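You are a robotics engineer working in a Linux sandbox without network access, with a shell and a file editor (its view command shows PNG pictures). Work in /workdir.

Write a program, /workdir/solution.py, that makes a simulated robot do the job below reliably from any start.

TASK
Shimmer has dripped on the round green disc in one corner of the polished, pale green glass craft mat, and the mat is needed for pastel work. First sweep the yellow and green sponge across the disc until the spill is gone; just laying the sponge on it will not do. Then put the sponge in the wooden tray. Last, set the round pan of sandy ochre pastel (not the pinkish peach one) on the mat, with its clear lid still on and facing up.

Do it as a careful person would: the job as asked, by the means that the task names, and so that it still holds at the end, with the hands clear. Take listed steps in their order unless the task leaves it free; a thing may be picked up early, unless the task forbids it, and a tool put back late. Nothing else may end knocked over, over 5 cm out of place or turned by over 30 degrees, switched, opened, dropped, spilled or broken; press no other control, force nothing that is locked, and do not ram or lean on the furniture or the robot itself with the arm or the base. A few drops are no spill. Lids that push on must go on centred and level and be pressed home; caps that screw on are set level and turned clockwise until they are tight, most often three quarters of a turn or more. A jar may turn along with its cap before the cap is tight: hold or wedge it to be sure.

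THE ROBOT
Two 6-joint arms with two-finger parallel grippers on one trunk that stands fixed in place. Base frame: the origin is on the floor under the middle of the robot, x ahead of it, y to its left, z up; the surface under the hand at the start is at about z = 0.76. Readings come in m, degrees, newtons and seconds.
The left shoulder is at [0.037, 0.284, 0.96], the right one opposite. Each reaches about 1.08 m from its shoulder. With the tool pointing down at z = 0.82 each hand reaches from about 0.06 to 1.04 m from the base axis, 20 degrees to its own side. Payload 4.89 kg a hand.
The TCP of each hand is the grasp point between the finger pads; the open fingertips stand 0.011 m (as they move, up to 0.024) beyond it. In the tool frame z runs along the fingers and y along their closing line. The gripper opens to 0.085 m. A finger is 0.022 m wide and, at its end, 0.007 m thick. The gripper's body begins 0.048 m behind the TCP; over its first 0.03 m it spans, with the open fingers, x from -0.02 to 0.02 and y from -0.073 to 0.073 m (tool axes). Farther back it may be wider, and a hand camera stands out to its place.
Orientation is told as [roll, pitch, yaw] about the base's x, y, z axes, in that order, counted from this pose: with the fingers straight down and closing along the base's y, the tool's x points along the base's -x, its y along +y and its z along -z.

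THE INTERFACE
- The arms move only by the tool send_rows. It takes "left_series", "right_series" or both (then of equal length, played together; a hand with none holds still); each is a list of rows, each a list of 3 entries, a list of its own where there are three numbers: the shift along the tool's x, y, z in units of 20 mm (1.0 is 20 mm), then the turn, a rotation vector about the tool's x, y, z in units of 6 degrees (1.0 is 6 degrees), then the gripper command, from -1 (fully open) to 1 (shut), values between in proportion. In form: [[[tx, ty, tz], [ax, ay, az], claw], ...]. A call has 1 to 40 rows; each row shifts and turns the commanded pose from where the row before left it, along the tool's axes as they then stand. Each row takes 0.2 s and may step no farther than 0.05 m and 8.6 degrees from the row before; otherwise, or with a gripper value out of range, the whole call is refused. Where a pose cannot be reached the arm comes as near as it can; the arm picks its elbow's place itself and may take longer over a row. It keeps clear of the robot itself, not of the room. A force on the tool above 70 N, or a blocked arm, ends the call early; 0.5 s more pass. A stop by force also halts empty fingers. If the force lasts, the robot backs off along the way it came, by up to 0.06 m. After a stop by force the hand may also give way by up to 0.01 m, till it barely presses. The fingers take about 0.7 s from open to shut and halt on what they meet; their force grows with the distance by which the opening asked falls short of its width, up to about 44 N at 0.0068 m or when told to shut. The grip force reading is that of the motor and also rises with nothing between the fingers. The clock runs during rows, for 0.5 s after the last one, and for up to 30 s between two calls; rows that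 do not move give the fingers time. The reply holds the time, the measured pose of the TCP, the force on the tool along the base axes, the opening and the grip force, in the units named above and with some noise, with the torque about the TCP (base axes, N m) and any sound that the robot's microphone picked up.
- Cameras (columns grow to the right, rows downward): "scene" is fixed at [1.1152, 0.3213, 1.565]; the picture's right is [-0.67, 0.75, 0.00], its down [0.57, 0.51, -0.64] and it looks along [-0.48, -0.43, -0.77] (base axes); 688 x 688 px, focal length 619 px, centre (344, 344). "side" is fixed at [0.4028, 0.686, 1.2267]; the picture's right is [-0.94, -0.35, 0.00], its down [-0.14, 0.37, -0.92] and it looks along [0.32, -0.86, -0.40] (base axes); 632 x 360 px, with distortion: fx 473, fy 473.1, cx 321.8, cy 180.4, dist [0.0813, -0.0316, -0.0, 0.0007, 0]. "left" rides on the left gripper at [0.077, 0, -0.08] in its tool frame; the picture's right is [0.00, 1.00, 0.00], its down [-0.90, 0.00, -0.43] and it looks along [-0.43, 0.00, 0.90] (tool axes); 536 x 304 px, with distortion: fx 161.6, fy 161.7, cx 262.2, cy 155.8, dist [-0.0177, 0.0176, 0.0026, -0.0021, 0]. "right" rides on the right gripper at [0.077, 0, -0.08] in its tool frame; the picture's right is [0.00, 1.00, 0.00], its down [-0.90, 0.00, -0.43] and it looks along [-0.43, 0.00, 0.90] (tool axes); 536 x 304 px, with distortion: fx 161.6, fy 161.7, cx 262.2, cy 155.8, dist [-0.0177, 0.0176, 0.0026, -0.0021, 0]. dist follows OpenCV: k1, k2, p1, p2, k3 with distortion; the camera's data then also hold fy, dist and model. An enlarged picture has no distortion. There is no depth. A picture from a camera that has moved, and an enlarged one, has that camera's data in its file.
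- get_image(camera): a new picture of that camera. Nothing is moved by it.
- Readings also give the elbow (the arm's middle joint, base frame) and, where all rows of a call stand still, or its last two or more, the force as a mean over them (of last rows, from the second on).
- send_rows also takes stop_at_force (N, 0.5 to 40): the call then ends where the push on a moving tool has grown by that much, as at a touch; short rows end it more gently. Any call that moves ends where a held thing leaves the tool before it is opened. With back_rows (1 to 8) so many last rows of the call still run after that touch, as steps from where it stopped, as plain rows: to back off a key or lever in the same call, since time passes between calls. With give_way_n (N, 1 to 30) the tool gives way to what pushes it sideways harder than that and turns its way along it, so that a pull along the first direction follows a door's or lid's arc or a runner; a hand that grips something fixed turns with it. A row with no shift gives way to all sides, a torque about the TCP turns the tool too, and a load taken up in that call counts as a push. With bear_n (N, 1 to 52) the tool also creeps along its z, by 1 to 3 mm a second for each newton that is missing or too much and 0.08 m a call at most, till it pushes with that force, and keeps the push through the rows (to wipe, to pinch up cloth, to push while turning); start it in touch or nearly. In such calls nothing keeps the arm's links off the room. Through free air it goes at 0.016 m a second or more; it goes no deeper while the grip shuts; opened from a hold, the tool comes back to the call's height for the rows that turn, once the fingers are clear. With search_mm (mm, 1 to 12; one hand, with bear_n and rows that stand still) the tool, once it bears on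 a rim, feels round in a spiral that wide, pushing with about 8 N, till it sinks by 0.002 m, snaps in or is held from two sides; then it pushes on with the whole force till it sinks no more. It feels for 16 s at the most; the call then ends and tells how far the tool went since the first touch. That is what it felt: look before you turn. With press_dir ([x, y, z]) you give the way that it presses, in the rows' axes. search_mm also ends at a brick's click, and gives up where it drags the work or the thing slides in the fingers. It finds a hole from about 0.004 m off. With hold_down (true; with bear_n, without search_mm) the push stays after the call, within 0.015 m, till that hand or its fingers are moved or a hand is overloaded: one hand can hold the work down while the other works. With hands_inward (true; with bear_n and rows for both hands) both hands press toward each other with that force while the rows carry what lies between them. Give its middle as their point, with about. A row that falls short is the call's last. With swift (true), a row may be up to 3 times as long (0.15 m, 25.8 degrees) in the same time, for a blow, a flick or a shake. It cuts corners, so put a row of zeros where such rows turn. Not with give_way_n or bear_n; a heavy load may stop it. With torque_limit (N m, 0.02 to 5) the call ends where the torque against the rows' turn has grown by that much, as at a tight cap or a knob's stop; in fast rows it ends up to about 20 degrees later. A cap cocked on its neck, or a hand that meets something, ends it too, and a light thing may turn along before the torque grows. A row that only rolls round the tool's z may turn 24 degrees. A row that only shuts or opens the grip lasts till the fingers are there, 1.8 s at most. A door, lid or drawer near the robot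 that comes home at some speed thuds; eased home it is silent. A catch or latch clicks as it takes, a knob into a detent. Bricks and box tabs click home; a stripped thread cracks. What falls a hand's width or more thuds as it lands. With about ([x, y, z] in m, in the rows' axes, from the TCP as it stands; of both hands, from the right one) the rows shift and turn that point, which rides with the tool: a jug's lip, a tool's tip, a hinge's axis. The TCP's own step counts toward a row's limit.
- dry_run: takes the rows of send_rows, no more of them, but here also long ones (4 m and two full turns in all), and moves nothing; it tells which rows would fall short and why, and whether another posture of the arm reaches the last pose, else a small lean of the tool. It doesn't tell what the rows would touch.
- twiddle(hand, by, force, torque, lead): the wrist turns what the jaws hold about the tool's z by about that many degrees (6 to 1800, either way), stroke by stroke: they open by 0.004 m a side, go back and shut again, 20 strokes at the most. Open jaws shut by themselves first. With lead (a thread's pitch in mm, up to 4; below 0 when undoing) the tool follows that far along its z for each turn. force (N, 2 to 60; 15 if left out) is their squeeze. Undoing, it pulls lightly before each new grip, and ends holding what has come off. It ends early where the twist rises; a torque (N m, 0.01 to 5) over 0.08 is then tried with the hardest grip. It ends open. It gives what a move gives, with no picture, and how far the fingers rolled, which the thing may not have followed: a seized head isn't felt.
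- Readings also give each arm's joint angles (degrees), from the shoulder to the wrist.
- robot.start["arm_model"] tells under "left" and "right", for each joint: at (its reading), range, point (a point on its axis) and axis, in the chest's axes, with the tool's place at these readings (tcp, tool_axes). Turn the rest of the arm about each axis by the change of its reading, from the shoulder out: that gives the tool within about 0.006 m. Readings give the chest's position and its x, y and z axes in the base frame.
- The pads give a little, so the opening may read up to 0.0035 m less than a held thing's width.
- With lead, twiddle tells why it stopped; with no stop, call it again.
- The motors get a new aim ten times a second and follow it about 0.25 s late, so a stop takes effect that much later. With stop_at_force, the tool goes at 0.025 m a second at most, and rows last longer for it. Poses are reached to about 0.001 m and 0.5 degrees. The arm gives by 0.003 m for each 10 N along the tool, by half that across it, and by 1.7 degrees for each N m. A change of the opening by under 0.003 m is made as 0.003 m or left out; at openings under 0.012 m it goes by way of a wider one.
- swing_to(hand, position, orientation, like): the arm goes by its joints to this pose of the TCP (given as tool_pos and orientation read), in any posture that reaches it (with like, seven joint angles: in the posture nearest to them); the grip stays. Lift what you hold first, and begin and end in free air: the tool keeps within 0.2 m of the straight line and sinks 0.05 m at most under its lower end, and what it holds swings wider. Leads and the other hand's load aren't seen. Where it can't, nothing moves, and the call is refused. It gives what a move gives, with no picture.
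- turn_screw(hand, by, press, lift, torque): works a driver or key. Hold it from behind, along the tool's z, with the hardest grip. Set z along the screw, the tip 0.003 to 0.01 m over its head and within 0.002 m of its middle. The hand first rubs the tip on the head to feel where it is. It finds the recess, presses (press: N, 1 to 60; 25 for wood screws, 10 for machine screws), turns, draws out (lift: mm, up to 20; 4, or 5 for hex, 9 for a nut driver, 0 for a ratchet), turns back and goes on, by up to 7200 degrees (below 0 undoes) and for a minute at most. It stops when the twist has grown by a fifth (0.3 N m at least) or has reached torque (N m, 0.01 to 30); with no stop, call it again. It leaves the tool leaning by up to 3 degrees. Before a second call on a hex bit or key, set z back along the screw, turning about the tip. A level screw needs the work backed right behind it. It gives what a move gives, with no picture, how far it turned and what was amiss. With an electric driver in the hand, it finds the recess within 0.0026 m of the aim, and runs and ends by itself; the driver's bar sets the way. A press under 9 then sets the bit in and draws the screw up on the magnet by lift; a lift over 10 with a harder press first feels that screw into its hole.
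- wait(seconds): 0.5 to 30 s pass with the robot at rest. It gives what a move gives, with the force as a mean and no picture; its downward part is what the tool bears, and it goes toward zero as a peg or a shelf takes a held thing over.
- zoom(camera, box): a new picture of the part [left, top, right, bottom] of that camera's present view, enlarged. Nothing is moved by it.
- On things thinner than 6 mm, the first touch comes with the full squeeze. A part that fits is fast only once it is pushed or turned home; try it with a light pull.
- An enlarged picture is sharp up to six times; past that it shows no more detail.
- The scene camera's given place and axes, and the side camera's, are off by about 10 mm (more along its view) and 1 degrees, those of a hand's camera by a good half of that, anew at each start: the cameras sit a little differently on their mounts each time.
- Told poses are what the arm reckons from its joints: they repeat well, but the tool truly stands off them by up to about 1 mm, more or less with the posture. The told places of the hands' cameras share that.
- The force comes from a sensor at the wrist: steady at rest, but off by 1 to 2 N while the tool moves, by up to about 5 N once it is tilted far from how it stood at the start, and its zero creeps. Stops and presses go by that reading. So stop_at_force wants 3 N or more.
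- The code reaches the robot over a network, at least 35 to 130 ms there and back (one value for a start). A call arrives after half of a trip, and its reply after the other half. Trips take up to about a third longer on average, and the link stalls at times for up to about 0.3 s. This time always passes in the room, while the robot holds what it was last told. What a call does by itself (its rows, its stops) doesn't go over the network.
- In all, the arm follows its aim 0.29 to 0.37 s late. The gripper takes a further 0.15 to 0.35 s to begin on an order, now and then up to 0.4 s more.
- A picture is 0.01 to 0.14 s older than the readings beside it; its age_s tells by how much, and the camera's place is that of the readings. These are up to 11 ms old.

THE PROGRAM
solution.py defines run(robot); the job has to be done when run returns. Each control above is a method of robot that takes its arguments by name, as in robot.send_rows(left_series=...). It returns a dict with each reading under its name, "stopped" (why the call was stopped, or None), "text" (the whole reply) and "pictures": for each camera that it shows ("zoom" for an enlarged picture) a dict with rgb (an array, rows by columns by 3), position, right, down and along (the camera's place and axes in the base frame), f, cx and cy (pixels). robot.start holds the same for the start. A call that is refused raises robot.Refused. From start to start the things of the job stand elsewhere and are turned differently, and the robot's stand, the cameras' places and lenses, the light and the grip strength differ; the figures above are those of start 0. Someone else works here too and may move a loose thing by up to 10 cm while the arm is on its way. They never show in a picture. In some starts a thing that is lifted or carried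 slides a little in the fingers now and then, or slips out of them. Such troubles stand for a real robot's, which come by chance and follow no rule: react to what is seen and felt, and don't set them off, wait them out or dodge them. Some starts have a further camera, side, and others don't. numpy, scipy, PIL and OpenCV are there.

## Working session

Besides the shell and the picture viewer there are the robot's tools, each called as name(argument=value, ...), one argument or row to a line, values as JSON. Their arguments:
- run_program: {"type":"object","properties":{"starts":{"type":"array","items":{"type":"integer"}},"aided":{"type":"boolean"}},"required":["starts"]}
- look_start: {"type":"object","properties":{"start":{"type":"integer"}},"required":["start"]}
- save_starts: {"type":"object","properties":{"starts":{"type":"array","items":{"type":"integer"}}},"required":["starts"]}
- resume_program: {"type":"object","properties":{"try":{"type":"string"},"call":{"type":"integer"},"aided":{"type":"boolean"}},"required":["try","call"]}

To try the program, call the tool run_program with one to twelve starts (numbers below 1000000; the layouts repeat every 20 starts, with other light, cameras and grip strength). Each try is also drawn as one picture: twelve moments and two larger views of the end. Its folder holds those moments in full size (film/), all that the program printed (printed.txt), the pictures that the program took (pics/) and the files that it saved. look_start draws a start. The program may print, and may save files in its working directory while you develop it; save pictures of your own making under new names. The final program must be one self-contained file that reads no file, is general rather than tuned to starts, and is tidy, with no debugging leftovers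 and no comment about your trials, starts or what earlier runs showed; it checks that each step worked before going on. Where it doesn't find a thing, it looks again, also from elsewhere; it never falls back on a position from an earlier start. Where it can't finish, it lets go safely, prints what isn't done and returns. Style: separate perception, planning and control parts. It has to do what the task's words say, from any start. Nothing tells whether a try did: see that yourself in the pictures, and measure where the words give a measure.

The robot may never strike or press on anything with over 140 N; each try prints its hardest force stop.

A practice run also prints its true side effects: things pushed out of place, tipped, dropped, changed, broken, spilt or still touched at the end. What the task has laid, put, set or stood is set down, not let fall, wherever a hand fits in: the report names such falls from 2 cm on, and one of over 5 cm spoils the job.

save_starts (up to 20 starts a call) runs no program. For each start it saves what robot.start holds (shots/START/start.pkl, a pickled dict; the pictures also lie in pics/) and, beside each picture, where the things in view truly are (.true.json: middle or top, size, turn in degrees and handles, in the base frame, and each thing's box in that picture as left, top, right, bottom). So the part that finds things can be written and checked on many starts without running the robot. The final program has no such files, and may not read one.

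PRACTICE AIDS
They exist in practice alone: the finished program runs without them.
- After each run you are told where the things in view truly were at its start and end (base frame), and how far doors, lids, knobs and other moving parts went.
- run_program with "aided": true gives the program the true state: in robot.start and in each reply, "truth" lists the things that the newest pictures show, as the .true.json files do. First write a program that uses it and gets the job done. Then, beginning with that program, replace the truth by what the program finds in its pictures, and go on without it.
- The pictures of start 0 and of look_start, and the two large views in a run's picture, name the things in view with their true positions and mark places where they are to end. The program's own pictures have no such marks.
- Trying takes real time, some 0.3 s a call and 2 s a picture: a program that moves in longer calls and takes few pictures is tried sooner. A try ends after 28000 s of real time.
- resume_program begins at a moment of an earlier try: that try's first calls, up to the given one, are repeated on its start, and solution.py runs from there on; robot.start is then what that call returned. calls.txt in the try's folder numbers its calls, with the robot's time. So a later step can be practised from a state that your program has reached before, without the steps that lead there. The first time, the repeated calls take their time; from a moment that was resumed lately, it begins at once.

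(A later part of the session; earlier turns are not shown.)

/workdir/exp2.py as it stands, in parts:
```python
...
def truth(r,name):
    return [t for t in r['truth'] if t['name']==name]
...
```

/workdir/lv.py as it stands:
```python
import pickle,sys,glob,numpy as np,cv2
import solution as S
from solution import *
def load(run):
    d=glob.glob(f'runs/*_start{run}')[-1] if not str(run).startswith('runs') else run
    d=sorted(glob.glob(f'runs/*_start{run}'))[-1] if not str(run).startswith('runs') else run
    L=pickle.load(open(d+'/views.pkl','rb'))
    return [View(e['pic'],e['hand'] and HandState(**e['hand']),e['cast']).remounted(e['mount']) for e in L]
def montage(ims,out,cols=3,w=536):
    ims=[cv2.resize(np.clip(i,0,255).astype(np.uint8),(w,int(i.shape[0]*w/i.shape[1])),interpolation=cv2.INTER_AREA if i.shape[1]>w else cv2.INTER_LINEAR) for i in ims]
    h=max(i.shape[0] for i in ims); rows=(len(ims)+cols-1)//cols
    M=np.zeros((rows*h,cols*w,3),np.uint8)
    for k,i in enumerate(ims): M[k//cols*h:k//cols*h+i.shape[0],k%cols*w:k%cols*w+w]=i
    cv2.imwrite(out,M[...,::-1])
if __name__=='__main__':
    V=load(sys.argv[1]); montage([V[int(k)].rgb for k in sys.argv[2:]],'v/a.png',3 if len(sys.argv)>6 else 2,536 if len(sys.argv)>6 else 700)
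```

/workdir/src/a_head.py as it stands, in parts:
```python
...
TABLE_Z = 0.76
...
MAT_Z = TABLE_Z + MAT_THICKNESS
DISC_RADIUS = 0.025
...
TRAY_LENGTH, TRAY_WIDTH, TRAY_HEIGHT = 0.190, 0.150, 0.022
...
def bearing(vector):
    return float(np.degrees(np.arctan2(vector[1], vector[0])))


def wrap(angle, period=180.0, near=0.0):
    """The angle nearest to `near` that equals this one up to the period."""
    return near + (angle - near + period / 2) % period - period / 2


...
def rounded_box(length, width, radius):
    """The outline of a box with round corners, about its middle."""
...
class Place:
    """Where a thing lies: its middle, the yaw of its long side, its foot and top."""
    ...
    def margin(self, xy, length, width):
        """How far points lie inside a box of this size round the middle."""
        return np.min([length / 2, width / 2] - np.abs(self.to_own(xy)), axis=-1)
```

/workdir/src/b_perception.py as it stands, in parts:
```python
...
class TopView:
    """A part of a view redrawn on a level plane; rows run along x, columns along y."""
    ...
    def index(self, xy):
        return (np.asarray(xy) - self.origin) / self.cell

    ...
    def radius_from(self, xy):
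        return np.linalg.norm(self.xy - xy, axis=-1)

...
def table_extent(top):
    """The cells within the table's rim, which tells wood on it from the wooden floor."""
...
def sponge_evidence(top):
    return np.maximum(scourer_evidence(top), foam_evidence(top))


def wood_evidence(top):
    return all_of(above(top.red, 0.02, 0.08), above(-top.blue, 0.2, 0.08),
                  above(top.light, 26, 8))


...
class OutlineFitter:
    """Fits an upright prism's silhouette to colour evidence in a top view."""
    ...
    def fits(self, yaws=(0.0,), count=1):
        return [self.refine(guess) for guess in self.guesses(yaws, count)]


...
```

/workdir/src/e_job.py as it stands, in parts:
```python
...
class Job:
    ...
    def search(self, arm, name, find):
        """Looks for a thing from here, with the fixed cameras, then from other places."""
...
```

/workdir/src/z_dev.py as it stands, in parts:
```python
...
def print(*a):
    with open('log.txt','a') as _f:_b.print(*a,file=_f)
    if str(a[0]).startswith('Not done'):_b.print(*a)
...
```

run_program(
  starts=[33,34,35,36,37,38,39,40,41,42],
)

```text
start 33: the program ran to its end; ended at 105 s after 70 calls; force stops 0; side effects: none; picture: runs/006_start33/film.png
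truly, at the start (base frame, m): sponge middle [0.392, -0.023, 0.776]; wooden drying tray top [0.433, -0.436, 0.765], turned 24.0 degrees; ochre pastel pan middle [0.851, 0.177, 0.767], turned -4.0 degrees; glass craft mat middle [0.79, -0.083, 0.762], turned -90.0 degrees; wooden drying tray middle [0.433, -0.436, 0.771], turned 24.0 degrees; empty cellophane sleeve middle [0.742, 0.249, 0.76], its own corners [[0.669, 0.274, 0.76], [0.689, 0.192, 0.761], [0.815, 0.223, 0.762], [0.795, 0.306, 0.762]], 100% lying open; fine red paintbrush middle [0.51, 0.32, 0.762], turned -90.0 degrees; ochre pastel lid middle [0.851, 0.177, 0.772], turned -4.0 degrees; navy card middle [0.69, -0.52, 0.76], turned -4.0 degrees; blue card offcut middle [0.665, 0.42, 0.76], turned 14.0 degrees; red rubber stamp strip middle [0.777, -0.344, 0.762], turned -99.0 degrees; cloud stencil pack middle [0.772, -0.324, 0.764], turned -81.0 degrees; peach pastel lid middle [0.942, 0.183, 0.772], turned 13.0 degrees; peach pastel pan middle [0.942, 0.183, 0.767], turned 13.0 degrees; blank card middle [0.89, 0.375, 0.76], turned -2.0 degrees; landscape card middle [0.798, -0.138, 0.767], turned -136.0 degrees
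truly, at the end (base frame, m): sponge middle [0.414, -0.446, 0.781]; wooden drying tray top [0.433, -0.436, 0.765], turned 24.0 degrees; ochre pastel pan middle [0.773, -0.01, 0.772], turned -4.0 degrees; glass craft mat middle [0.79, -0.083, 0.762], turned -90.0 degrees; wooden drying tray middle [0.433, -0.436, 0.771], turned 24.0 degrees; navy card middle [0.69, -0.52, 0.76], turned -4.0 degrees; yellow card offcut middle [0.69, 0.56, 0.76], turned 0.0 degrees; blue card offcut middle [0.665, 0.42, 0.76], turned 14.0 degrees; fine red paintbrush middle [0.51, 0.32, 0.762], turned -90.0 degrees; red rubber stamp strip middle [0.777, -0.344, 0.762], turned -99.0 degrees; cloud stencil pack middle [0.772, -0.324, 0.764], turned -81.0 degrees

start 34: the program ran to its end; ended at 98 s after 64 calls; force stops 0; side effects: none; picture: runs/006_start34/film.png
truly, at the start (base frame, m): sponge middle [0.304, 0.043, 0.776]; wooden drying tray top [0.372, -0.158, 0.765], turned -52.0 degrees; ochre pastel pan middle [0.801, 0.227, 0.767], turned -4.0 degrees; glass craft mat middle [0.74, -0.033, 0.762], turned -90.0 degrees; empty cellophane sleeve middle [0.692, 0.299, 0.76], its own corners [[0.619, 0.324, 0.76], [0.639, 0.242, 0.761], [0.765, 0.273, 0.762], [0.745, 0.356, 0.762]], 100% lying open; ochre pastel lid middle [0.801, 0.227, 0.772], turned -4.0 degrees; cloud stencil pack middle [0.722, -0.274, 0.764], turned -81.0 degrees; red rubber stamp strip middle [0.727, -0.294, 0.762], turned -99.0 degrees; landscape card middle [0.748, -0.088, 0.767], turned -136.0 degrees; peach pastel lid middle [0.892, 0.233, 0.772], turned 13.0 degrees; peach pastel pan middle [0.892, 0.233, 0.767], turned 13.0 degrees; clear shimmer pot middle [0.842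, -0.108, 0.775], turned -90.0 degrees; fine red paintbrush middle [0.46, 0.37, 0.762], turned -90.0 degrees; blue card offcut middle [0.615, 0.47, 0.76], turned 14.0 degrees; navy card middle [0.64, -0.47, 0.76], turned -4.0 degrees; small glaze swatch middle [0.883, -0.286, 0.763], turned -62.0 degrees
truly, at the end (base frame, m): sponge middle [0.378, -0.163, 0.781]; wooden drying tray top [0.372, -0.158, 0.765], turned -52.0 degrees; ochre pastel pan middle [0.739, 0.045, 0.772], turned 0.0 degrees; glass craft mat middle [0.74, -0.033, 0.762], turned -90.0 degrees; navy card middle [0.64, -0.47, 0.76], turned -4.0 degrees; blue card offcut middle [0.615, 0.47, 0.76], turned 14.0 degrees; yellow card offcut middle [0.64, 0.61, 0.76], turned 0.0 degrees; fine red paintbrush middle [0.46, 0.37, 0.762], turned -90.0 degrees; red rubber stamp strip middle [0.727, -0.294, 0.762], turned -99.0 degrees; wooden drying tray middle [0.372, -0.158, 0.771], turned -52.0 degrees; blue wiping cloth middle [0.6, -0.75, 0.761], its own corners [[0.525, -0.688, 0.761], [0.539, -0.823, 0.761], [0.673, -0.81, 0.761], [0.658, -0.676, 0.761]], 100% lying open; cloud stencil pack middle [0.722, -0.274, 0.764], turned -81.0 degrees; empty cellophane sleeve middle [0.692, 0.299, 0.76], its own corners [[0.619, 0.324, 0.76], [0.639, 0.242, 0.761], [0.765, 0.273, 0.762], [0.745, 0.356, 0.762]], 100% lying open; heat tool switch middle [0.822, -0.65, 0.819], slid to 0.0 (shut 0.0, open 0.012)
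truly, parts that move: heat tool switch slides from 0 (shut) to 12 (open) mm: 0 at the start, 0 to 0 on the way, 0 at the end

start 35: the program ran to its end; ended at 98 s after 64 calls; force stops 0; side effects: none; picture: runs/006_start35/film.png
truly, at the start (base frame, m): sponge middle [0.395, 0.019, 0.776]; wooden drying tray top [0.442, -0.348, 0.765], turned 14.0 degrees; ochre pastel pan middle [0.851, 0.227, 0.767], turned -4.0 degrees; glass craft mat middle [0.79, -0.033, 0.762], turned -90.0 degrees; empty cellophane sleeve middle [0.742, 0.299, 0.76], its own corners [[0.669, 0.324, 0.76], [0.689, 0.242, 0.761], [0.815, 0.273, 0.762], [0.795, 0.356, 0.762]], 100% lying open; navy card middle [0.69, -0.47, 0.76], turned -4.0 degrees; fine red paintbrush middle [0.51, 0.37, 0.762], turned -90.0 degrees; red rubber stamp strip middle [0.777, -0.294, 0.762], turned -99.0 degrees; cloud stencil pack middle [0.772, -0.274, 0.764], turned -81.0 degrees; blue card offcut middle [0.665, 0.47, 0.76], turned 14.0 degrees; ochre pastel lid middle [0.851, 0.227, 0.772], turned -4.0 degrees; wooden drying tray middle [0.442, -0.348, 0.771], turned 14.0 degrees; small glaze swatch middle [0.933, -0.286, 0.763], turned -62.0 degrees; clear pot lid middle [0.935, -0.283, 0.765], turned 136.0 degrees; peach pastel lid middle [0.942, 0.233, 0.772], turned 13.0 degrees; blank card middle [0.89, 0.425, 0.76], turned -2.0 degrees
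truly, at the end (base frame, m): sponge middle [0.44, -0.347, 0.781]; wooden drying tray top [0.442, -0.348, 0.765], turned 14.0 degrees; ochre pastel pan middle [0.788, 0.042, 0.772], turned -3.0 degrees; glass craft mat middle [0.79, -0.033, 0.762], turned -90.0 degrees; wooden drying tray middle [0.442, -0.348, 0.771], turned 14.0 degrees; fine red paintbrush middle [0.51, 0.37, 0.762], turned -90.0 degrees; navy card middle [0.69, -0.47, 0.76], turned -4.0 degrees; blue card offcut middle [0.665, 0.47, 0.76], turned 14.0 degrees; yellow card offcut middle [0.69, 0.61, 0.76], turned 0.0 degrees; blue wiping cloth middle [0.65, -0.75, 0.761], its own corners [[0.575, -0.688, 0.761], [0.589, -0.823, 0.761], [0.723, -0.81, 0.761], [0.708, -0.676, 0.761]], 100% lying open; red rubber stamp strip middle [0.777, -0.294, 0.762], turned -99.0 degrees; cloud stencil pack middle [0.772, -0.274, 0.764], turned -81.0 degrees
truly, parts that move: heat tool switch slides from 0 (shut) to 12 (open) mm: 0 at the start, 0 to 0 on the way, 0 at the end

start 36: the program ran to its end; ended at 117 s after 84 calls; force stops 0; side effects: none; picture: runs/006_start36/film.png
truly, at the start (base frame, m): sponge middle [0.499, 0.041, 0.776]; wooden drying tray top [0.42, -0.387, 0.765], turned -72.0 degrees; ochre pastel pan middle [0.801, 0.227, 0.767], turned -4.0 degrees; glass craft mat middle [0.74, -0.033, 0.762], turned -90.0 degrees; wooden drying tray middle [0.42, -0.387, 0.771], turned -72.0 degrees; red rubber stamp strip middle [0.727, -0.294, 0.762], turned -99.0 degrees; navy card middle [0.64, -0.47, 0.76], turned -4.0 degrees; cloud stencil pack middle [0.722, -0.274, 0.764], turned -81.0 degrees; empty cellophane sleeve middle [0.692, 0.299,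 0.76], its own corners [[0.619, 0.324, 0.76], [0.639, 0.242, 0.761], [0.765, 0.274, 0.762], [0.745, 0.356, 0.762]], 100% lying open; fine red paintbrush middle [0.46, 0.37, 0.762], turned -90.0 degrees; ochre pastel lid middle [0.801, 0.227, 0.772], turned -4.0 degrees; landscape card middle [0.748, -0.088, 0.767], turned -136.0 degrees
truly, at the end (base frame, m): sponge middle [0.449, -0.38, 0.781]; wooden drying tray top [0.42, -0.387, 0.765], turned -72.0 degrees; ochre pastel pan middle [0.724, 0.039, 0.772], turned -4.0 degrees; glass craft mat middle [0.74, -0.033, 0.762], turned -90.0 degrees; wooden drying tray middle [0.42, -0.387, 0.771], turned -72.0 degrees; navy card middle [0.64, -0.47, 0.76], turned -4.0 degrees; blue card offcut middle [0.615, 0.47, 0.76], turned 14.0 degrees; yellow card offcut middle [0.64, 0.61, 0.76], turned 0.0 degrees; fine red paintbrush middle [0.46, 0.37, 0.762], turned -90.0 degrees; red rubber stamp strip middle [0.727, -0.294, 0.762], turned -99.0 degrees; blue wiping cloth middle [0.6, -0.75, 0.761], its own corners [[0.525, -0.688, 0.761], [0.539, -0.823, 0.761], [0.673, -0.81, 0.761], [0.659, -0.675, 0.761]], 100% lying open; cloud stencil pack middle [0.722, -0.274, 0.764], turned -81.0 degrees; empty cellophane sleeve middle [0.692, 0.299, 0.76], its own corners [[0.619, 0.324, 0.76], [0.639, 0.242, 0.761], [0.765, 0.274, 0.762], [0.745, 0.356, 0.762]], 100% lying open; heat tool switch middle [0.822, -0.65, 0.819], slid to 0.0 (shut 0.0, open 0.012)
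truly, parts that move: heat tool switch slides from 0 (shut) to 12 (open) mm: 0 at the start, 0 to 0 on the way, 0 at the end

start 37: the program ran to its end; ended at 97 s after 66 calls; force stops 0; side effects: none; picture: runs/006_start37/film.png
truly, at the start (base frame, m): sponge middle [0.597, 0.067, 0.776]; wooden drying tray top [0.458, -0.275, 0.765], turned 174.0 degrees; ochre pastel pan middle [0.901, 0.177, 0.767], turned -4.0 degrees; glass craft mat middle [0.84, -0.083, 0.762], turned -90.0 degrees; red rubber stamp strip middle [0.827, -0.344, 0.762], turned -99.0 degrees; cloud stencil pack middle [0.822, -0.324, 0.764], turned -81.0 degrees; navy card middle [0.74, -0.52, 0.76], turned -4.0 degrees; wooden drying tray middle [0.458, -0.275, 0.771], turned 174.0 degrees; fine red paintbrush middle [0.56, 0.32, 0.762], turned -90.0 degrees; landscape card middle [0.848, -0.138, 0.767], turned -136.0 degrees; empty cellophane sleeve middle [0.792, 0.249, 0.76], its own corners [[0.719, 0.274, 0.76], [0.739, 0.192, 0.761], [0.865, 0.223, 0.762], [0.845, 0.306, 0.762]], 100% lying open; small glaze swatch middle [0.983, -0.336, 0.763], turned -62.0 degrees; clear pot lid middle [0.985, -0.333, 0.765], turned 136.0 degrees; clear shimmer pot middle [0.942, -0.158, 0.775], turned -90.0 degrees; blue card offcut middle [0.715, 0.42, 0.76], turned 14.0 degrees
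truly, at the end (base frame, m): sponge middle [0.457, -0.276, 0.781]; wooden drying tray top [0.458, -0.275, 0.765], turned 174.0 degrees; ochre pastel pan middle [0.817, -0.016, 0.772], turned -4.0 degrees; glass craft mat middle [0.84, -0.083, 0.762], turned -90.0 degrees; wooden drying tray middle [0.458, -0.275, 0.771], turned 174.0 degrees; fine red paintbrush middle [0.56, 0.32, 0.762], turned -90.0 degrees; navy card middle [0.74, -0.52, 0.76], turned -4.0 degrees; yellow card offcut middle [0.74, 0.56, 0.76], turned 0.0 degrees; blue card offcut middle [0.715, 0.42, 0.76], turned 14.0 degrees; red rubber stamp strip middle [0.827, -0.344, 0.762], turned -99.0 degrees

start 38: the program ran to its end; ended at 104 s after 72 calls; force stops 0; side effects: none; picture: runs/006_start38/film.png
truly, at the start (base frame, m): sponge middle [0.453, 0.2, 0.776]; wooden drying tray top [0.306, -0.041, 0.765], turned -85.0 degrees; ochre pastel pan middle [0.801, 0.227, 0.767], turned -4.0 degrees; glass craft mat middle [0.74, -0.033, 0.762], turned -90.0 degrees; cloud stencil pack middle [0.722, -0.274, 0.764], turned -81.0 degrees; red rubber stamp strip middle [0.727, -0.294, 0.762], turned -99.0 degrees; empty cellophane sleeve middle [0.692, 0.299, 0.76], its own corners [[0.619, 0.324, 0.76], [0.639, 0.242, 0.761], [0.765, 0.273, 0.762], [0.745, 0.356, 0.762]], 100% lying open; small glaze swatch middle [0.883, -0.286, 0.763], turned -62.0 degrees; clear pot lid middle [0.885, -0.283, 0.765], turned 136.0 degrees; navy card middle [0.64, -0.47, 0.76], turned -4.0 degrees; ochre pastel lid middle [0.801, 0.227, 0.772], turned -4.0 degrees; landscape card middle [0.748, -0.088, 0.767], turned -136.0 degrees; clear shimmer pot middle [0.842, -0.108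, 0.775], turned -90.0 degrees; blue card offcut middle [0.615, 0.47, 0.76], turned 14.0 degrees; fine red paintbrush middle [0.46, 0.37, 0.762], turned -90.0 degrees; blank card middle [0.84, 0.425, 0.76], turned -2.0 degrees
truly, at the end (base frame, m): sponge middle [0.316, -0.04, 0.781]; wooden drying tray top [0.306, -0.041, 0.765], turned -85.0 degrees; ochre pastel pan middle [0.724, 0.039, 0.772], turned -1.0 degrees; glass craft mat middle [0.74, -0.033, 0.762], turned -90.0 degrees; navy card middle [0.64, -0.47, 0.76], turned -4.0 degrees; blue card offcut middle [0.615, 0.47, 0.76], turned 14.0 degrees; fine red paintbrush middle [0.46, 0.37, 0.762], turned -90.0 degrees; red rubber stamp strip middle [0.727, -0.294, 0.762], turned -99.0 degrees; blue wiping cloth middle [0.6, -0.75, 0.761], its own corners [[0.525, -0.688, 0.761], [0.539, -0.823, 0.761], [0.673, -0.81, 0.761], [0.658, -0.676, 0.761]], 100% lying open; cloud stencil pack middle [0.722, -0.274, 0.764], turned -81.0 degrees; empty cellophane sleeve middle [0.692, 0.299, 0.76], its own corners [[0.619, 0.324, 0.76], [0.639, 0.242, 0.761], [0.765, 0.273, 0.762], [0.745, 0.356, 0.762]], 100% lying open; heat tool switch middle [0.822, -0.65, 0.819], slid to 0.0 (shut 0.0, open 0.012)
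truly, parts that move: heat tool switch slides from 0 (shut) to 12 (open) mm: 0 at the start, 0 to 0 on the way, 0 at the end

start 39: the program ran to its end; ended at 100 s after 70 calls; force stops 0; side effects: none; picture: runs/006_start39/film.png
truly, at the start (base frame, m): sponge middle [0.493, -0.09, 0.776]; wooden drying tray top [0.398, -0.401, 0.765], turned 11.0 degrees; ochre pastel pan middle [0.851, 0.177, 0.767], turned -4.0 degrees; glass craft mat middle [0.79, -0.083, 0.762], turned -90.0 degrees; wooden drying tray middle [0.398, -0.401, 0.771], turned 11.0 degrees; empty cellophane sleeve middle [0.742, 0.249, 0.76], its own corners [[0.669, 0.274, 0.76], [0.689, 0.192, 0.761], [0.815, 0.223, 0.762], [0.795, 0.306, 0.762]], 100% lying open; red rubber stamp strip middle [0.777, -0.344, 0.762], turned -99.0 degrees; navy card middle [0.69, -0.52, 0.76], turned -4.0 degrees; ochre pastel lid middle [0.851, 0.177, 0.772], turned -4.0 degrees; cloud stencil pack middle [0.772, -0.324, 0.764], turned -81.0 degrees; fine red paintbrush middle [0.51, 0.32, 0.762], turned -90.0 degrees; blue card offcut middle [0.665, 0.42, 0.76], turned 14.0 degrees; peach pastel lid middle [0.942, 0.183, 0.772], turned 13.0 degrees; landscape card middle [0.798, -0.138, 0.767], turned -136.0 degrees; peach pastel pan middle [0.942, 0.183, 0.767], turned 13.0 degrees; blank card middle [0.89, 0.375, 0.76], turned -2.0 degrees
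truly, at the end (base frame, m): sponge middle [0.402, -0.402, 0.781]; wooden drying tray top [0.398, -0.401, 0.765], turned 11.0 degrees; ochre pastel pan middle [0.773, -0.012, 0.772], turned -4.0 degrees; glass craft mat middle [0.79, -0.083, 0.762], turned -90.0 degrees; wooden drying tray middle [0.398, -0.401, 0.771], turned 11.0 degrees; navy card middle [0.69, -0.52, 0.76], turned -4.0 degrees; yellow card offcut middle [0.69, 0.56, 0.76], turned 0.0 degrees; blue card offcut middle [0.665, 0.42, 0.76], turned 14.0 degrees; fine red paintbrush middle [0.51, 0.32, 0.762], turned -90.0 degrees; red rubber stamp strip middle [0.777, -0.344, 0.762], turned -99.0 degrees; cloud stencil pack middle [0.772, -0.324, 0.764], turned -81.0 degrees

start 40: the program ran to its end; ended at 113 s after 85 calls; force stops 0; side effects: none; picture: runs/006_start40/film.png
truly, at the start (base frame, m): sponge middle [0.603, 0.069, 0.776]; wooden drying tray top [0.536, -0.431, 0.765], turned -127.0 degrees; ochre pastel pan middle [0.901, 0.227, 0.767], turned -4.0 degrees; glass craft mat middle [0.84, -0.033, 0.762], turned -90.0 degrees; wooden drying tray middle [0.536, -0.431, 0.771], turned -127.0 degrees; fine red paintbrush middle [0.56, 0.37, 0.762], turned -90.0 degrees; navy card middle [0.74, -0.47, 0.76], turned -4.0 degrees; red rubber stamp strip middle [0.827, -0.294, 0.762], turned -99.0 degrees; cloud stencil pack middle [0.822, -0.274, 0.764], turned -81.0 degrees; empty cellophane sleeve middle [0.792, 0.299, 0.76], its own corners [[0.719, 0.324, 0.76], [0.739, 0.242, 0.761], [0.865, 0.273, 0.762], [0.845, 0.356, 0.762]], 100% lying open; ochre pastel lid middle [0.901, 0.227, 0.772], turned -4.0 degrees; blue card offcut middle [0.715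, 0.47, 0.76], turned 14.0 degrees; landscape card middle [0.848, -0.088, 0.767], turned -136.0 degrees
truly, at the end (base frame, m): sponge middle [0.538, -0.43, 0.781]; wooden drying tray top [0.536, -0.431, 0.765], turned -127.0 degrees; ochre pastel pan middle [0.809, 0.031, 0.772], turned -3.0 degrees; glass craft mat middle [0.84, -0.033, 0.762], turned -90.0 degrees; wooden drying tray middle [0.536, -0.431, 0.771], turned -127.0 degrees; fine red paintbrush middle [0.56, 0.37, 0.762], turned -90.0 degrees; blue card offcut middle [0.715, 0.47, 0.76], turned 14.0 degrees; navy card middle [0.74, -0.47, 0.76], turned -4.0 degrees; blue wiping cloth middle [0.7, -0.75, 0.761], its own corners [[0.625, -0.688, 0.761], [0.639, -0.823, 0.761], [0.773, -0.81, 0.761], [0.758, -0.676, 0.761]], 100% lying open
truly, parts that move: heat tool switch slides from 0 (shut) to 12 (open) mm: 0 at the start, 0 to 0 on the way, 0 at the end

start 41: the program ran to its end; ended at 97 s after 66 calls; force stops 0; side effects: none; picture: runs/006_start41/film.png
truly, at the start (base frame, m): sponge middle [0.458, 0.215, 0.776]; wooden drying tray top [0.39, -0.319, 0.765], turned -36.0 degrees; ochre pastel pan middle [0.851, 0.277, 0.767], turned -4.0 degrees; glass craft mat middle [0.79, 0.017, 0.762], turned -90.0 degrees; empty cellophane sleeve middle [0.742, 0.349, 0.76], its own corners [[0.669, 0.374, 0.76], [0.689, 0.292, 0.761], [0.815, 0.323, 0.762], [0.795, 0.406, 0.762]], 100% lying open; ochre pastel lid middle [0.851, 0.277, 0.772], turned -4.0 degrees; fine red paintbrush middle [0.51, 0.42, 0.762], turned -90.0 degrees; wooden drying tray middle [0.39, -0.319, 0.771], turned -36.0 degrees; blue card offcut middle [0.665, 0.52, 0.76],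 turned 14.0 degrees; peach pastel lid middle [0.942, 0.283, 0.772], turned 13.0 degrees; red rubber stamp strip middle [0.777, -0.244, 0.762], turned -99.0 degrees; peach pastel pan middle [0.942, 0.283, 0.767], turned 13.0 degrees; cloud stencil pack middle [0.772, -0.224, 0.764], turned -81.0 degrees; navy card middle [0.69, -0.42, 0.76], turned -4.0 degrees; landscape card middle [0.798, -0.038, 0.767], turned -136.0 degrees; blank card middle [0.89, 0.475, 0.76], turned -2.0 degrees
truly, at the end (base frame, m): sponge middle [0.393, -0.316, 0.781]; wooden drying tray top [0.39, -0.319, 0.765], turned -36.0 degrees; ochre pastel pan middle [0.773, 0.089, 0.772], turned -4.0 degrees; glass craft mat middle [0.79, 0.017, 0.762], turned -90.0 degrees; wooden drying tray middle [0.39, -0.319, 0.771], turned -36.0 degrees; fine red paintbrush middle [0.51, 0.42, 0.762], turned -90.0 degrees; blue card offcut middle [0.665, 0.52, 0.76], turned 14.0 degrees; navy card middle [0.69, -0.42, 0.76], turned -4.0 degrees; yellow card offcut middle [0.69, 0.66, 0.76], turned 0.0 degrees; blue wiping cloth middle [0.65, -0.7, 0.761], its own corners [[0.575, -0.638, 0.761], [0.589, -0.773, 0.761], [0.723, -0.76, 0.761], [0.708, -0.626, 0.761]], 100% lying open; empty cellophane sleeve middle [0.742, 0.349, 0.76], its own corners [[0.669, 0.374, 0.76], [0.689, 0.292, 0.761], [0.815, 0.323, 0.762], [0.795, 0.406, 0.762]], 100% lying open; red rubber stamp strip middle [0.777, -0.244, 0.762], turned -99.0 degrees

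start 42: the program ran to its end; ended at 105 s after 72 calls; force stops 0; side effects: none; picture: runs/006_start42/film.png
truly, at the start (base frame, m): sponge middle [0.452, 0.128, 0.776]; wooden drying tray top [0.483, -0.299, 0.765], turned 103.0 degrees; ochre pastel pan middle [0.901, 0.177, 0.767], turned -4.0 degrees; glass craft mat middle [0.84, -0.083, 0.762], turned -90.0 degrees; empty cellophane sleeve middle [0.792, 0.249, 0.76], its own corners [[0.719, 0.274, 0.76], [0.739, 0.192, 0.761], [0.865, 0.223, 0.762], [0.845, 0.306, 0.762]], 100% lying open; fine red paintbrush middle [0.56, 0.32, 0.762], turned -90.0 degrees; red rubber stamp strip middle [0.827, -0.344, 0.762], turned -99.0 degrees; cloud stencil pack middle [0.822, -0.324, 0.764], turned -81.0 degrees; navy card middle [0.74, -0.52, 0.76], turned -4.0 degrees; blue card offcut middle [0.715, 0.42, 0.76], turned 14.0 degrees; ochre pastel lid middle [0.901, 0.177, 0.772], turned -4.0 degrees; wooden drying tray middle [0.483, -0.299, 0.771], turned 103.0 degrees; landscape card middle [0.848, -0.138, 0.767], turned -136.0 degrees; peach pastel lid middle [0.992, 0.183, 0.772], turned 13.0 degrees; peach pastel pan middle [0.992, 0.183, 0.767], turned 13.0 degrees; blank card middle [0.94, 0.375, 0.76], turned -2.0 degrees
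truly, at the end (base frame, m): sponge middle [0.475, -0.3, 0.781]; wooden drying tray top [0.483, -0.299, 0.765], turned 103.0 degrees; ochre pastel pan middle [0.838, -0.009, 0.772], turned -3.0 degrees; glass craft mat middle [0.84, -0.083, 0.762], turned -90.0 degrees; wooden drying tray middle [0.483, -0.299, 0.771], turned 103.0 degrees; fine red paintbrush middle [0.56, 0.32, 0.762], turned -90.0 degrees; navy card middle [0.74, -0.52, 0.76], turned -4.0 degrees; blue card offcut middle [0.715, 0.42, 0.76], turned 14.0 degrees; red rubber stamp strip middle [0.827, -0.344, 0.762], turned -99.0 degrees
```

```bash
cd /workdir && for s in 33 34 35 36 37 38 39 40 41 42; do echo "== $s"; grep -E "find_(tray|sponge)|spill_share" runs/006_start$s/log.txt | awk '{printf "%s", substr($1,6,2)" "; $1=""; gsub(/view /,"v"); printf "%s; ", $0} END {print ""}'; grep carry_pan runs/006_start$s/log.txt | awk '{for(i=1;i<=NF;i++) if($i=="op") printf "%s/%s ", $(i+1),$(i+2)} END {print ""}'; done
```

```text
== 33
sp  (0.3881 -0.0225 y82) v0; tr  (0.4330 -0.4469 y25) v0; sp  (0.3921 -0.0235 y83) v5; sp  (0.3918 -0.0234 y82) v6; sp  (0.3919 -0.0238 y82) v7; _s  0.790 v9; _s  0.000 v11; tr  None v12; tr  None v13; tr  None v14; tr  None v15; tr  (0.4140 -0.4461 y25) v16; tr  (0.4320 -0.4357 y25) v17; sp  (0.4131 -0.4467 y25) v17; 
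0.0619/39.8 0.0619/39.9 0.0619/39.4 0.0619/39.9 
== 34
sp  (0.3068 0.0416 y57) v0; tr  (0.3761 -0.1622 y-52) v0; sp  (0.3041 0.0428 y57) v5; sp  (0.3041 0.0429 y57) v6; sp  (0.3037 0.0424 y58) v7; _s  0.801 v9; _s  0.000 v11; tr  (0.3781 -0.1632 y56) v12; tr  (0.3719 -0.1570 y-51) v13; sp  (0.3782 -0.1633 y56) v13; 
0.0621/33.3 0.0612/33.4 0.0609/33.3 0.0609/32.5 
== 35
sp  (0.3960 0.0257 y18) v0; tr  (0.4415 -0.3518 y14) v0; sp  (0.3930 0.0190 y18) v5; sp  (0.3938 0.0188 y18) v6; sp  (0.3927 0.0185 y17) v7; _s  0.803 v9; _s  0.000 v11; tr  (0.4384 -0.3466 y-56) v12; tr  (0.4397 -0.3478 y14) v13; sp  (0.4383 -0.3474 y-56) v13; 
0.062/29.9 0.062/29.3 0.062/30.0 0.062/29.8 
== 36
sp  (0.5019 0.0453 y-7) v0; tr  (0.4181 -0.3941 y-72) v0; sp  (0.4985 0.0401 y-8) v5; sp  (0.4986 0.0401 y-7) v6; sp  (0.4984 0.0398 y-7) v7; _s  0.821 v9; _s  None v11; _s  None v13; _s  0.000 v15; tr  None v16; tr  None v17; tr  None v18; tr  None v19; tr  (0.4481 -0.3804 y-73) v20; tr  None v21; tr  None v22; tr  None v23; tr  None v24; tr  (0.4481 -0.3801 y-73) v25; tr  (0.4190 -0.3887 y-72) v26; sp  (0.4500 -0.3805 y-73) v26; 
0.0619/36.5 0.0619/36.7 0.0619/36.8 0.0619/37.0 
== 37
sp  (0.6045 0.0677 y51) v0; tr  (0.4573 -0.2730 y-6) v0; sp  (0.5965 0.0664 y49) v7; sp  (0.5970 0.0666 y49) v8; sp  (0.5968 0.0658 y48) v9; _s  0.798 v11; _s  0.000 v13; tr  (0.4560 -0.2760 y-6) v14; tr  (0.4573 -0.2737 y-7) v15; sp  (0.4555 -0.2764 y-7) v15; 
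0.062/43.6 0.062/43.6 0.062/43.2 0.062/43.9 
== 38
sp  (0.4537 0.1953 y-91) v0; tr  (0.3117 -0.0458 y-85) v0; sp  (0.4521 0.1992 y-92) v5; sp  (0.4520 0.1991 y-93) v6; sp  (0.4523 0.1986 y-93) v7; _s  0.797 v9; _s  0.000 v11; tr  None v12; tr  None v13; tr  None v14; tr  None v15; tr  (0.3150 -0.0414 y-84) v16; tr  None v17; tr  None v18; tr  (0.2976 -0.0628 y6) v19; sp  (0.3148 -0.0413 y-84) v19; 
0.0619/41.9 0.0616/41.6 0.0616/41.5 0.0616/42.2 
== 39
sp  (0.4942 -0.0912 y-5) v0; tr  (0.3996 -0.4068 y11) v0; sp  (0.4924 -0.0886 y-5) v5; sp  (0.4923 -0.0883 y-5) v6; sp  (0.4916 -0.0884 y-5) v7; _s  0.813 v9; _s  0.000 v11; tr  None v12; tr  None v13; tr  None v14; tr  None v15; tr  (0.4003 -0.4032 y10) v16; tr  (0.3971 -0.3993 y11) v17; sp  (0.4012 -0.4005 y11) v17; 
0.0619/32.6 0.0619/32.7 0.0619/32.5 0.0619/32.8 
== 40
sp  (0.6133 0.0714 y-69) v0; tr  (0.5385 -0.4399 y53) v0; sp  (0.6024 0.0698 y-65) v8; sp  (0.6018 0.0692 y-66) v9; sp  (0.6018 0.0693 y-65) v10; _s  0.826 v12; _s  None v14; _s  None v16; _s  0.000 v18; tr  None v19; tr  None v20; tr  None v21; tr  None v22; tr  (0.4707 -0.5080 y53) v23; tr  None v24; tr  (0.5353 -0.4318 y53) v25; tr  (0.5371 -0.4302 y53) v26; tr  (0.5350 -0.4305 y53) v27; sp  (0.5372 -0.4309 y52) v27; 
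0.0614/39.1 0.0614/39.5 0.0614/38.6 0.0614/39.2 
== 41
sp  (0.4572 0.2166 y-69) v0; tr  (0.3877 -0.3144 y-36) v0; sp  (0.4579 0.2157 y-70) v7; sp  (0.4581 0.2159 y-70) v8; sp  (0.4577 0.2157 y-70) v9; _s  0.824 v11; _s  0.000 v13; tr  (0.3923 -0.3174 y73) v14; tr  (0.3890 -0.3193 y-36) v15; sp  (0.3931 -0.3163 y72) v15; 
0.0621/40.1 0.0621/40.3 0.0621/39.1 0.0621/39.6 
== 42
sp  (0.4543 0.1340 y10) v0; tr  (0.4806 -0.3062 y-78) v0; sp  (0.4509 0.1283 y10) v7; sp  (0.4512 0.1276 y10) v8; sp  (0.4503 0.1271 y9) v9; _s  0.798 v11; _s  0.000 v13; tr  None v14; tr  None v15; tr  None v16; tr  None v17; tr  (0.4737 -0.2994 y-78) v18; tr  (0.4823 -0.2976 y-78) v19; sp  (0.4748 -0.3008 y-77) v19; 
0.0616/21.6 0.0616/21.4 0.0616/22.0 0.0616/21.8 
```

```bash
cd /workdir && cat > t5.py <<'EOF'
from lv import *
cases=[(33,12,(.433,-.436)),(34,12,(.372,-.158)),(35,12,(.442,-.348)),(38,12,(.306,-.041)),(38,17,(.306,-.041)),(40,25,(.536,-.431))]
ims=[];ims2=[]
for s,k,near in cases:
    view=load(s)[k];near=np.array(near)
    top = TopView(view, near,0.3, TABLE_Z + TRAY_HEIGHT / 2, 0.003)
    known = table_extent(top) & ~ndimage.binary_dilation(sponge_evidence(top) > 0, iterations=2)
    f = OutlineFitter(top, wood_evidence(top), rounded_box(TRAY_LENGTH, TRAY_WIDTH, 0.008),TABLE_Z, TRAY_HEIGHT, known)
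    for fit in f.fits(np.arange(-90, 90, 10.0), 2): print(s,k,fit.place.xy.round(4),round(fit.place.yaw),round(fit.seen,2),round(fit.filled,2),round(fit.overflow,2))
    e=np.dstack([127+127*f.evidence,255*top.seen*0.5,255*table_extent(top)*.7])
    ims.append(np.hstack([view.rgb,cv2.resize(e.astype(np.float32),(304,304))]))
montage(ims,'v/a.png',2,800)
EOF
python3 t5.py
```

```text
(no output)
```

View /workdir/v/a.png

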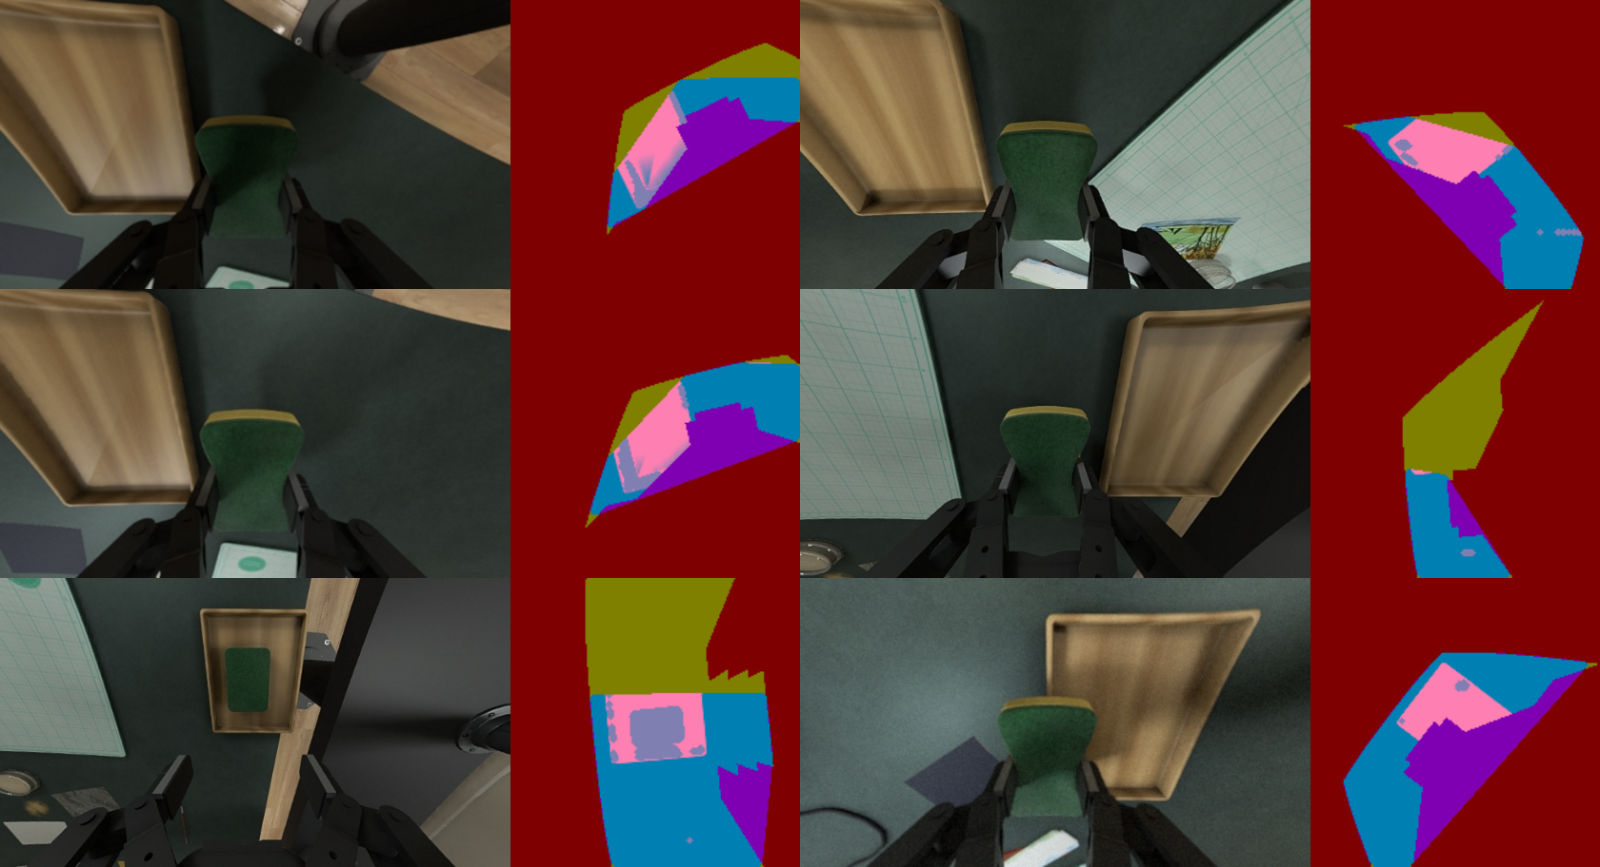

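```bash
cd /workdir && rm -f log.txt && ls shots/3 shots/3/pics && python3 -c "
import json,glob
f=glob.glob('shots/3/pics/*scene*.true.json')[0]; d=json.load(open(f)); print(type(d), d[:2] if isinstance(d,list) else list(d)[:5])"
cat >> lv.py <<'EOF'
EOF
python3 - <<'EOF'
s=open('/workdir/lv.py').read()
s=s.replace("from solution import *\n","from solution import *\nfrom builtins import print\nimport json,builtins\nS.print=lambda *a:None\n")
open('/workdir/lv.py','w').write(s)
EOF
python3 lv.py 36 9 11 13 15 10 4
```

```text
shots/3:
pics
start.pkl

shots/3/pics:
000_left.json
000_left.png
000_left.true.json
000_right.json
000_right.png
000_right.true.json
000_scene.json
000_scene.png
000_scene.true.json
000_side.json
000_side.png
000_side.true.json
<class 'dict'> ['time_s', 'things']
```

View /workdir/v/a.png

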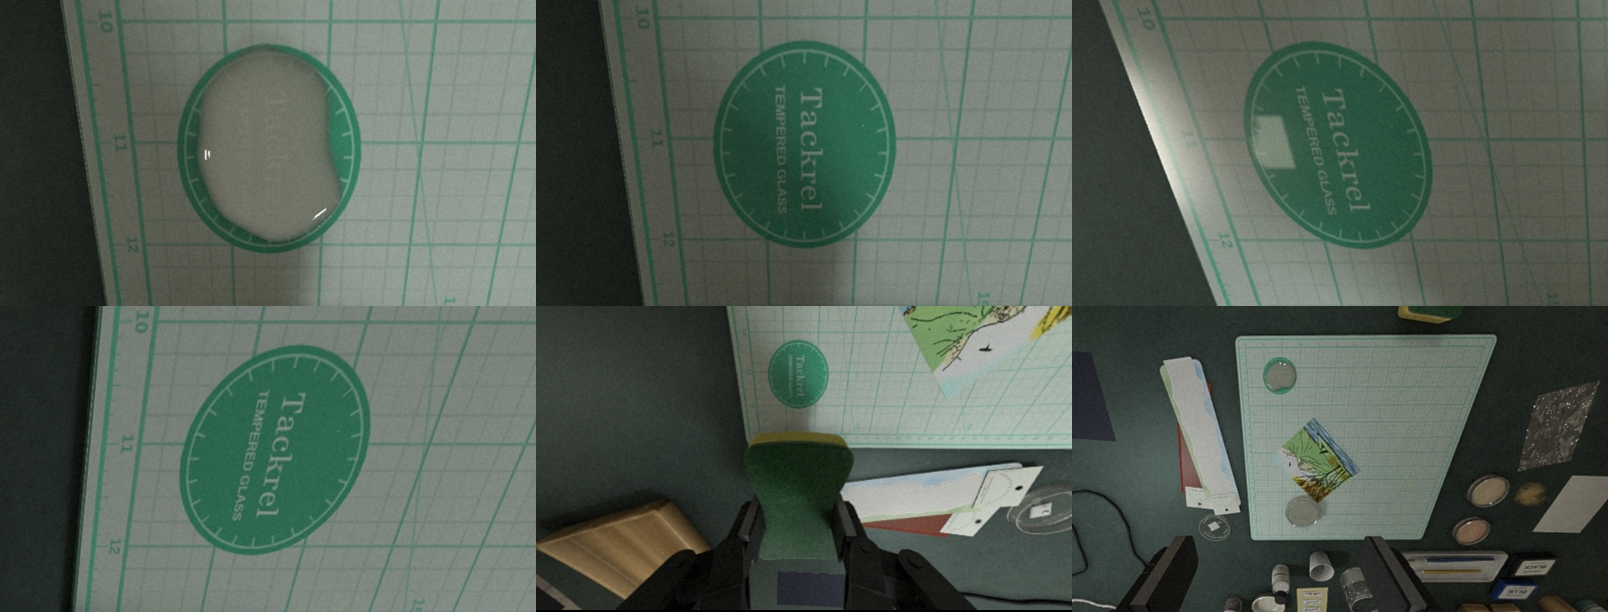

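```bash
cd /workdir && cat >> lv.py <<'EOF'
EOF
python3 - <<'EOF'
s=open('/workdir/lv.py').read()
s=s.replace("if __name__","""def truth(start,name):
    for f in sorted(glob.glob(f'shots/{start%20}/pics/*.true.json')):
        for t in json.load(open(f))['things']:
            if t['name']==name and 'middle' in t: return t
def log(run): return open(sorted(glob.glob(f'runs/*_start{run}'))[-1]+'/log.txt').read().splitlines()
if __name__""")
open('/workdir/lv.py','w').write(s)
EOF
cat > t7.py <<'EOF'
from lv import *
import re
print(json.load(open('shots/3/pics/000_scene.true.json'))['things'][0])
for s in range(33,43):
    V=load(s);L=log(s)
    for i,l in enumerate(L):
        if 'spill_share' in l:
            k=int(l.split()[-1]); d=L[i-1]; m=re.search(r'\[(.*?), (.*?)\]',d); disc=np.array([float(m[1]),float(m[2])])
            top = TopView(V[k], disc, 1.2 * DISC_RADIUS, MAT_Z, 0.0004, blur=0.6)
            face = top.radius_from(disc) < DISC_RADIUS - 0.002
            g=ndimage.gaussian_filter(top.blue - top.red, 1.0)[face]
            print(s,l.strip(),'unseen %.2f glare %.2f sp %.2f'%((~top.seen)[face].mean(),top.glare[face].mean(),(sponge_evidence(top)>.5)[face].mean()),np.percentile(g,[2,10,30,50,90]).round(2))
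EOF
python3 t7.py
```

```text
{'name': 'sponge', 'centre': [0.356, -0.037, 0.776], 'corners': [[0.409, -0.03, 0.763], [0.329, 0.01, 0.763], [0.303, -0.044, 0.763], [0.383, -0.084, 0.777]], 'top_z': 0.792, 'box': [119, 395, 215, 467]}
33 spill_share 0.790 view 9 unseen 0.00 glare 0.00 sp 0.00 [-0.06 -0.05 -0.05 -0.04  0.46]
33 spill_share 0.000 view 11 unseen 0.00 glare 0.00 sp 0.00 [0.26 0.37 0.51 0.59 0.63]
34 spill_share 0.801 view 9 unseen 0.00 glare 0.00 sp 0.00 [-0.08 -0.07 -0.07 -0.06  0.44]
34 spill_share 0.000 view 11 unseen 0.00 glare 0.00 sp 0.00 [0.25 0.36 0.5  0.56 0.6 ]
35 spill_share 0.803 view 9 unseen 0.00 glare 0.00 sp 0.00 [-0.07 -0.07 -0.07 -0.06  0.42]
35 spill_share 0.000 view 11 unseen 0.00 glare 0.00 sp 0.00 [0.23 0.34 0.49 0.55 0.59]
36 spill_share 0.821 view 9 unseen 0.00 glare 0.00 sp 0.02 [-0.1  -0.09 -0.08 -0.07  0.33]
36 spill_share None view 11 unseen 0.00 glare 0.00 sp 0.15 [0.18 0.28 0.39 0.46 0.58]
36 spill_share None view 13 unseen 0.00 glare 0.00 sp 0.03 [-0.01  0.14  0.28  0.36  0.44]
36 spill_share 0.000 view 15 unseen 0.00 glare 0.00 sp 0.00 [0.25 0.36 0.51 0.58 0.61]
37 spill_share 0.798 view 11 unseen 0.00 glare 0.00 sp 0.00 [-0.06 -0.06 -0.05 -0.05  0.44]
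37 spill_share 0.000 view 13 unseen 0.00 glare 0.00 sp 0.00 [0.25 0.36 0.5  0.57 0.6 ]
38 spill_share 0.797 view 9 unseen 0.00 glare 0.00 sp 0.00 [-0.08 -0.07 -0.07 -0.06  0.44]
38 spill_share 0.000 view 11 unseen 0.00 glare 0.00 sp 0.00 [0.25 0.36 0.5  0.57 0.6 ]
39 spill_share 0.813 view 9 unseen 0.00 glare 0.00 sp 0.00 [-0.06 -0.06 -0.05 -0.04  0.36]
39 spill_share 0.000 view 11 unseen 0.00 glare 0.00 sp 0.00 [0.21 0.3  0.4  0.46 0.59]
40 spill_share 0.826 view 12 unseen 0.00 glare 0.00 sp 0.01 [-0.09 -0.08 -0.07 -0.06  0.32]
40 spill_share None view 14 unseen 0.00 glare 0.00 sp 0.08 [0.18 0.27 0.38 0.44 0.57]
40 spill_share None view 16 unseen 0.00 glare 0.00 sp 0.05 [-0.01  0.16  0.28  0.37  0.44]
40 spill_share 0.000 view 18 unseen 0.00 glare 0.00 sp 0.00 [0.24 0.35 0.49 0.58 0.6 ]
41 spill_share 0.824 view 11 unseen 0.00 glare 0.00 sp 0.00 [-0.07 -0.06 -0.05 -0.04  0.32]
41 spill_share 0.000 view 13 unseen 0.00 glare 0.00 sp 0.00 [0.2  0.29 0.38 0.44 0.58]
42 spill_share 0.798 view 11 unseen 0.00 glare 0.00 sp 0.00 [-0.07 -0.07 -0.06 -0.06  0.44]
42 spill_share 0.000 view 13 unseen 0.00 glare 0.00 sp 0.00 [0.25 0.35 0.5  0.56 0.6 ]
```

```bash
cd /workdir && python3 - <<'EOF'
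s=open('/workdir/lv.py').read()
a=s.index("def truth");b=s.index("def log(")
s=s[:a]+'''def truth(start,name):
    for f in sorted(glob.glob(f'shots/{start%20}/pics/*.true.json')):
        for t in json.load(open(f))['things']:
            if t['name']==name and 'corners' in t:
                c=np.array(t['corners'])[:,:2]; e=max((c[1]-c[0],c[2]-c[1]),key=np.linalg.norm)
                return Place(np.array(t['centre'][:2]),wrap(bearing(e)))
'''+s[b:]
open('/workdir/lv.py','w').write(s)
EOF
cat > t8.py <<'EOF'
from lv import *
# colour distributions inside / outside the true tray
for s in range(33,43):
    V=load(s);T=truth(s,'wooden drying tray')
    ks=[int(l.split()[-1]) for l in log(s) if 'find_tray' in l]
    for k in ks[1:3]:
        v=V[k]
        top=TopView(v,T.xy,0.3,TABLE_Z+0.011,0.003)
        m=T.margin(top.xy,TRAY_LENGTH,TRAY_WIDTH)
        i=top.seen&(m>0.012); o=top.seen&(m<-0.02)&(m>-0.05)&(top.xy[...,0]>0.26)
        if i.sum()<50 or o.sum()<50: continue
        P=lambda a,w:np.percentile(a[w],[1,5,50,95]).round(2)
        print(s,k,'in r',P(top.red,i),'b',P(top.blue,i),'L',P(top.light,i).round(),'| out r',P(top.red,o)[2:],'b',P(top.blue,o)[1:3])
EOF
python3 t8.py
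```

```text
Traceback (most recent call last):
  File "/workdir/t8.py", line 8, in <module>
    top=TopView(v,T.xy,0.3,TABLE_Z+0.011,0.003)
                  ^^^^
AttributeError: 'NoneType' object has no attribute 'xy'
```

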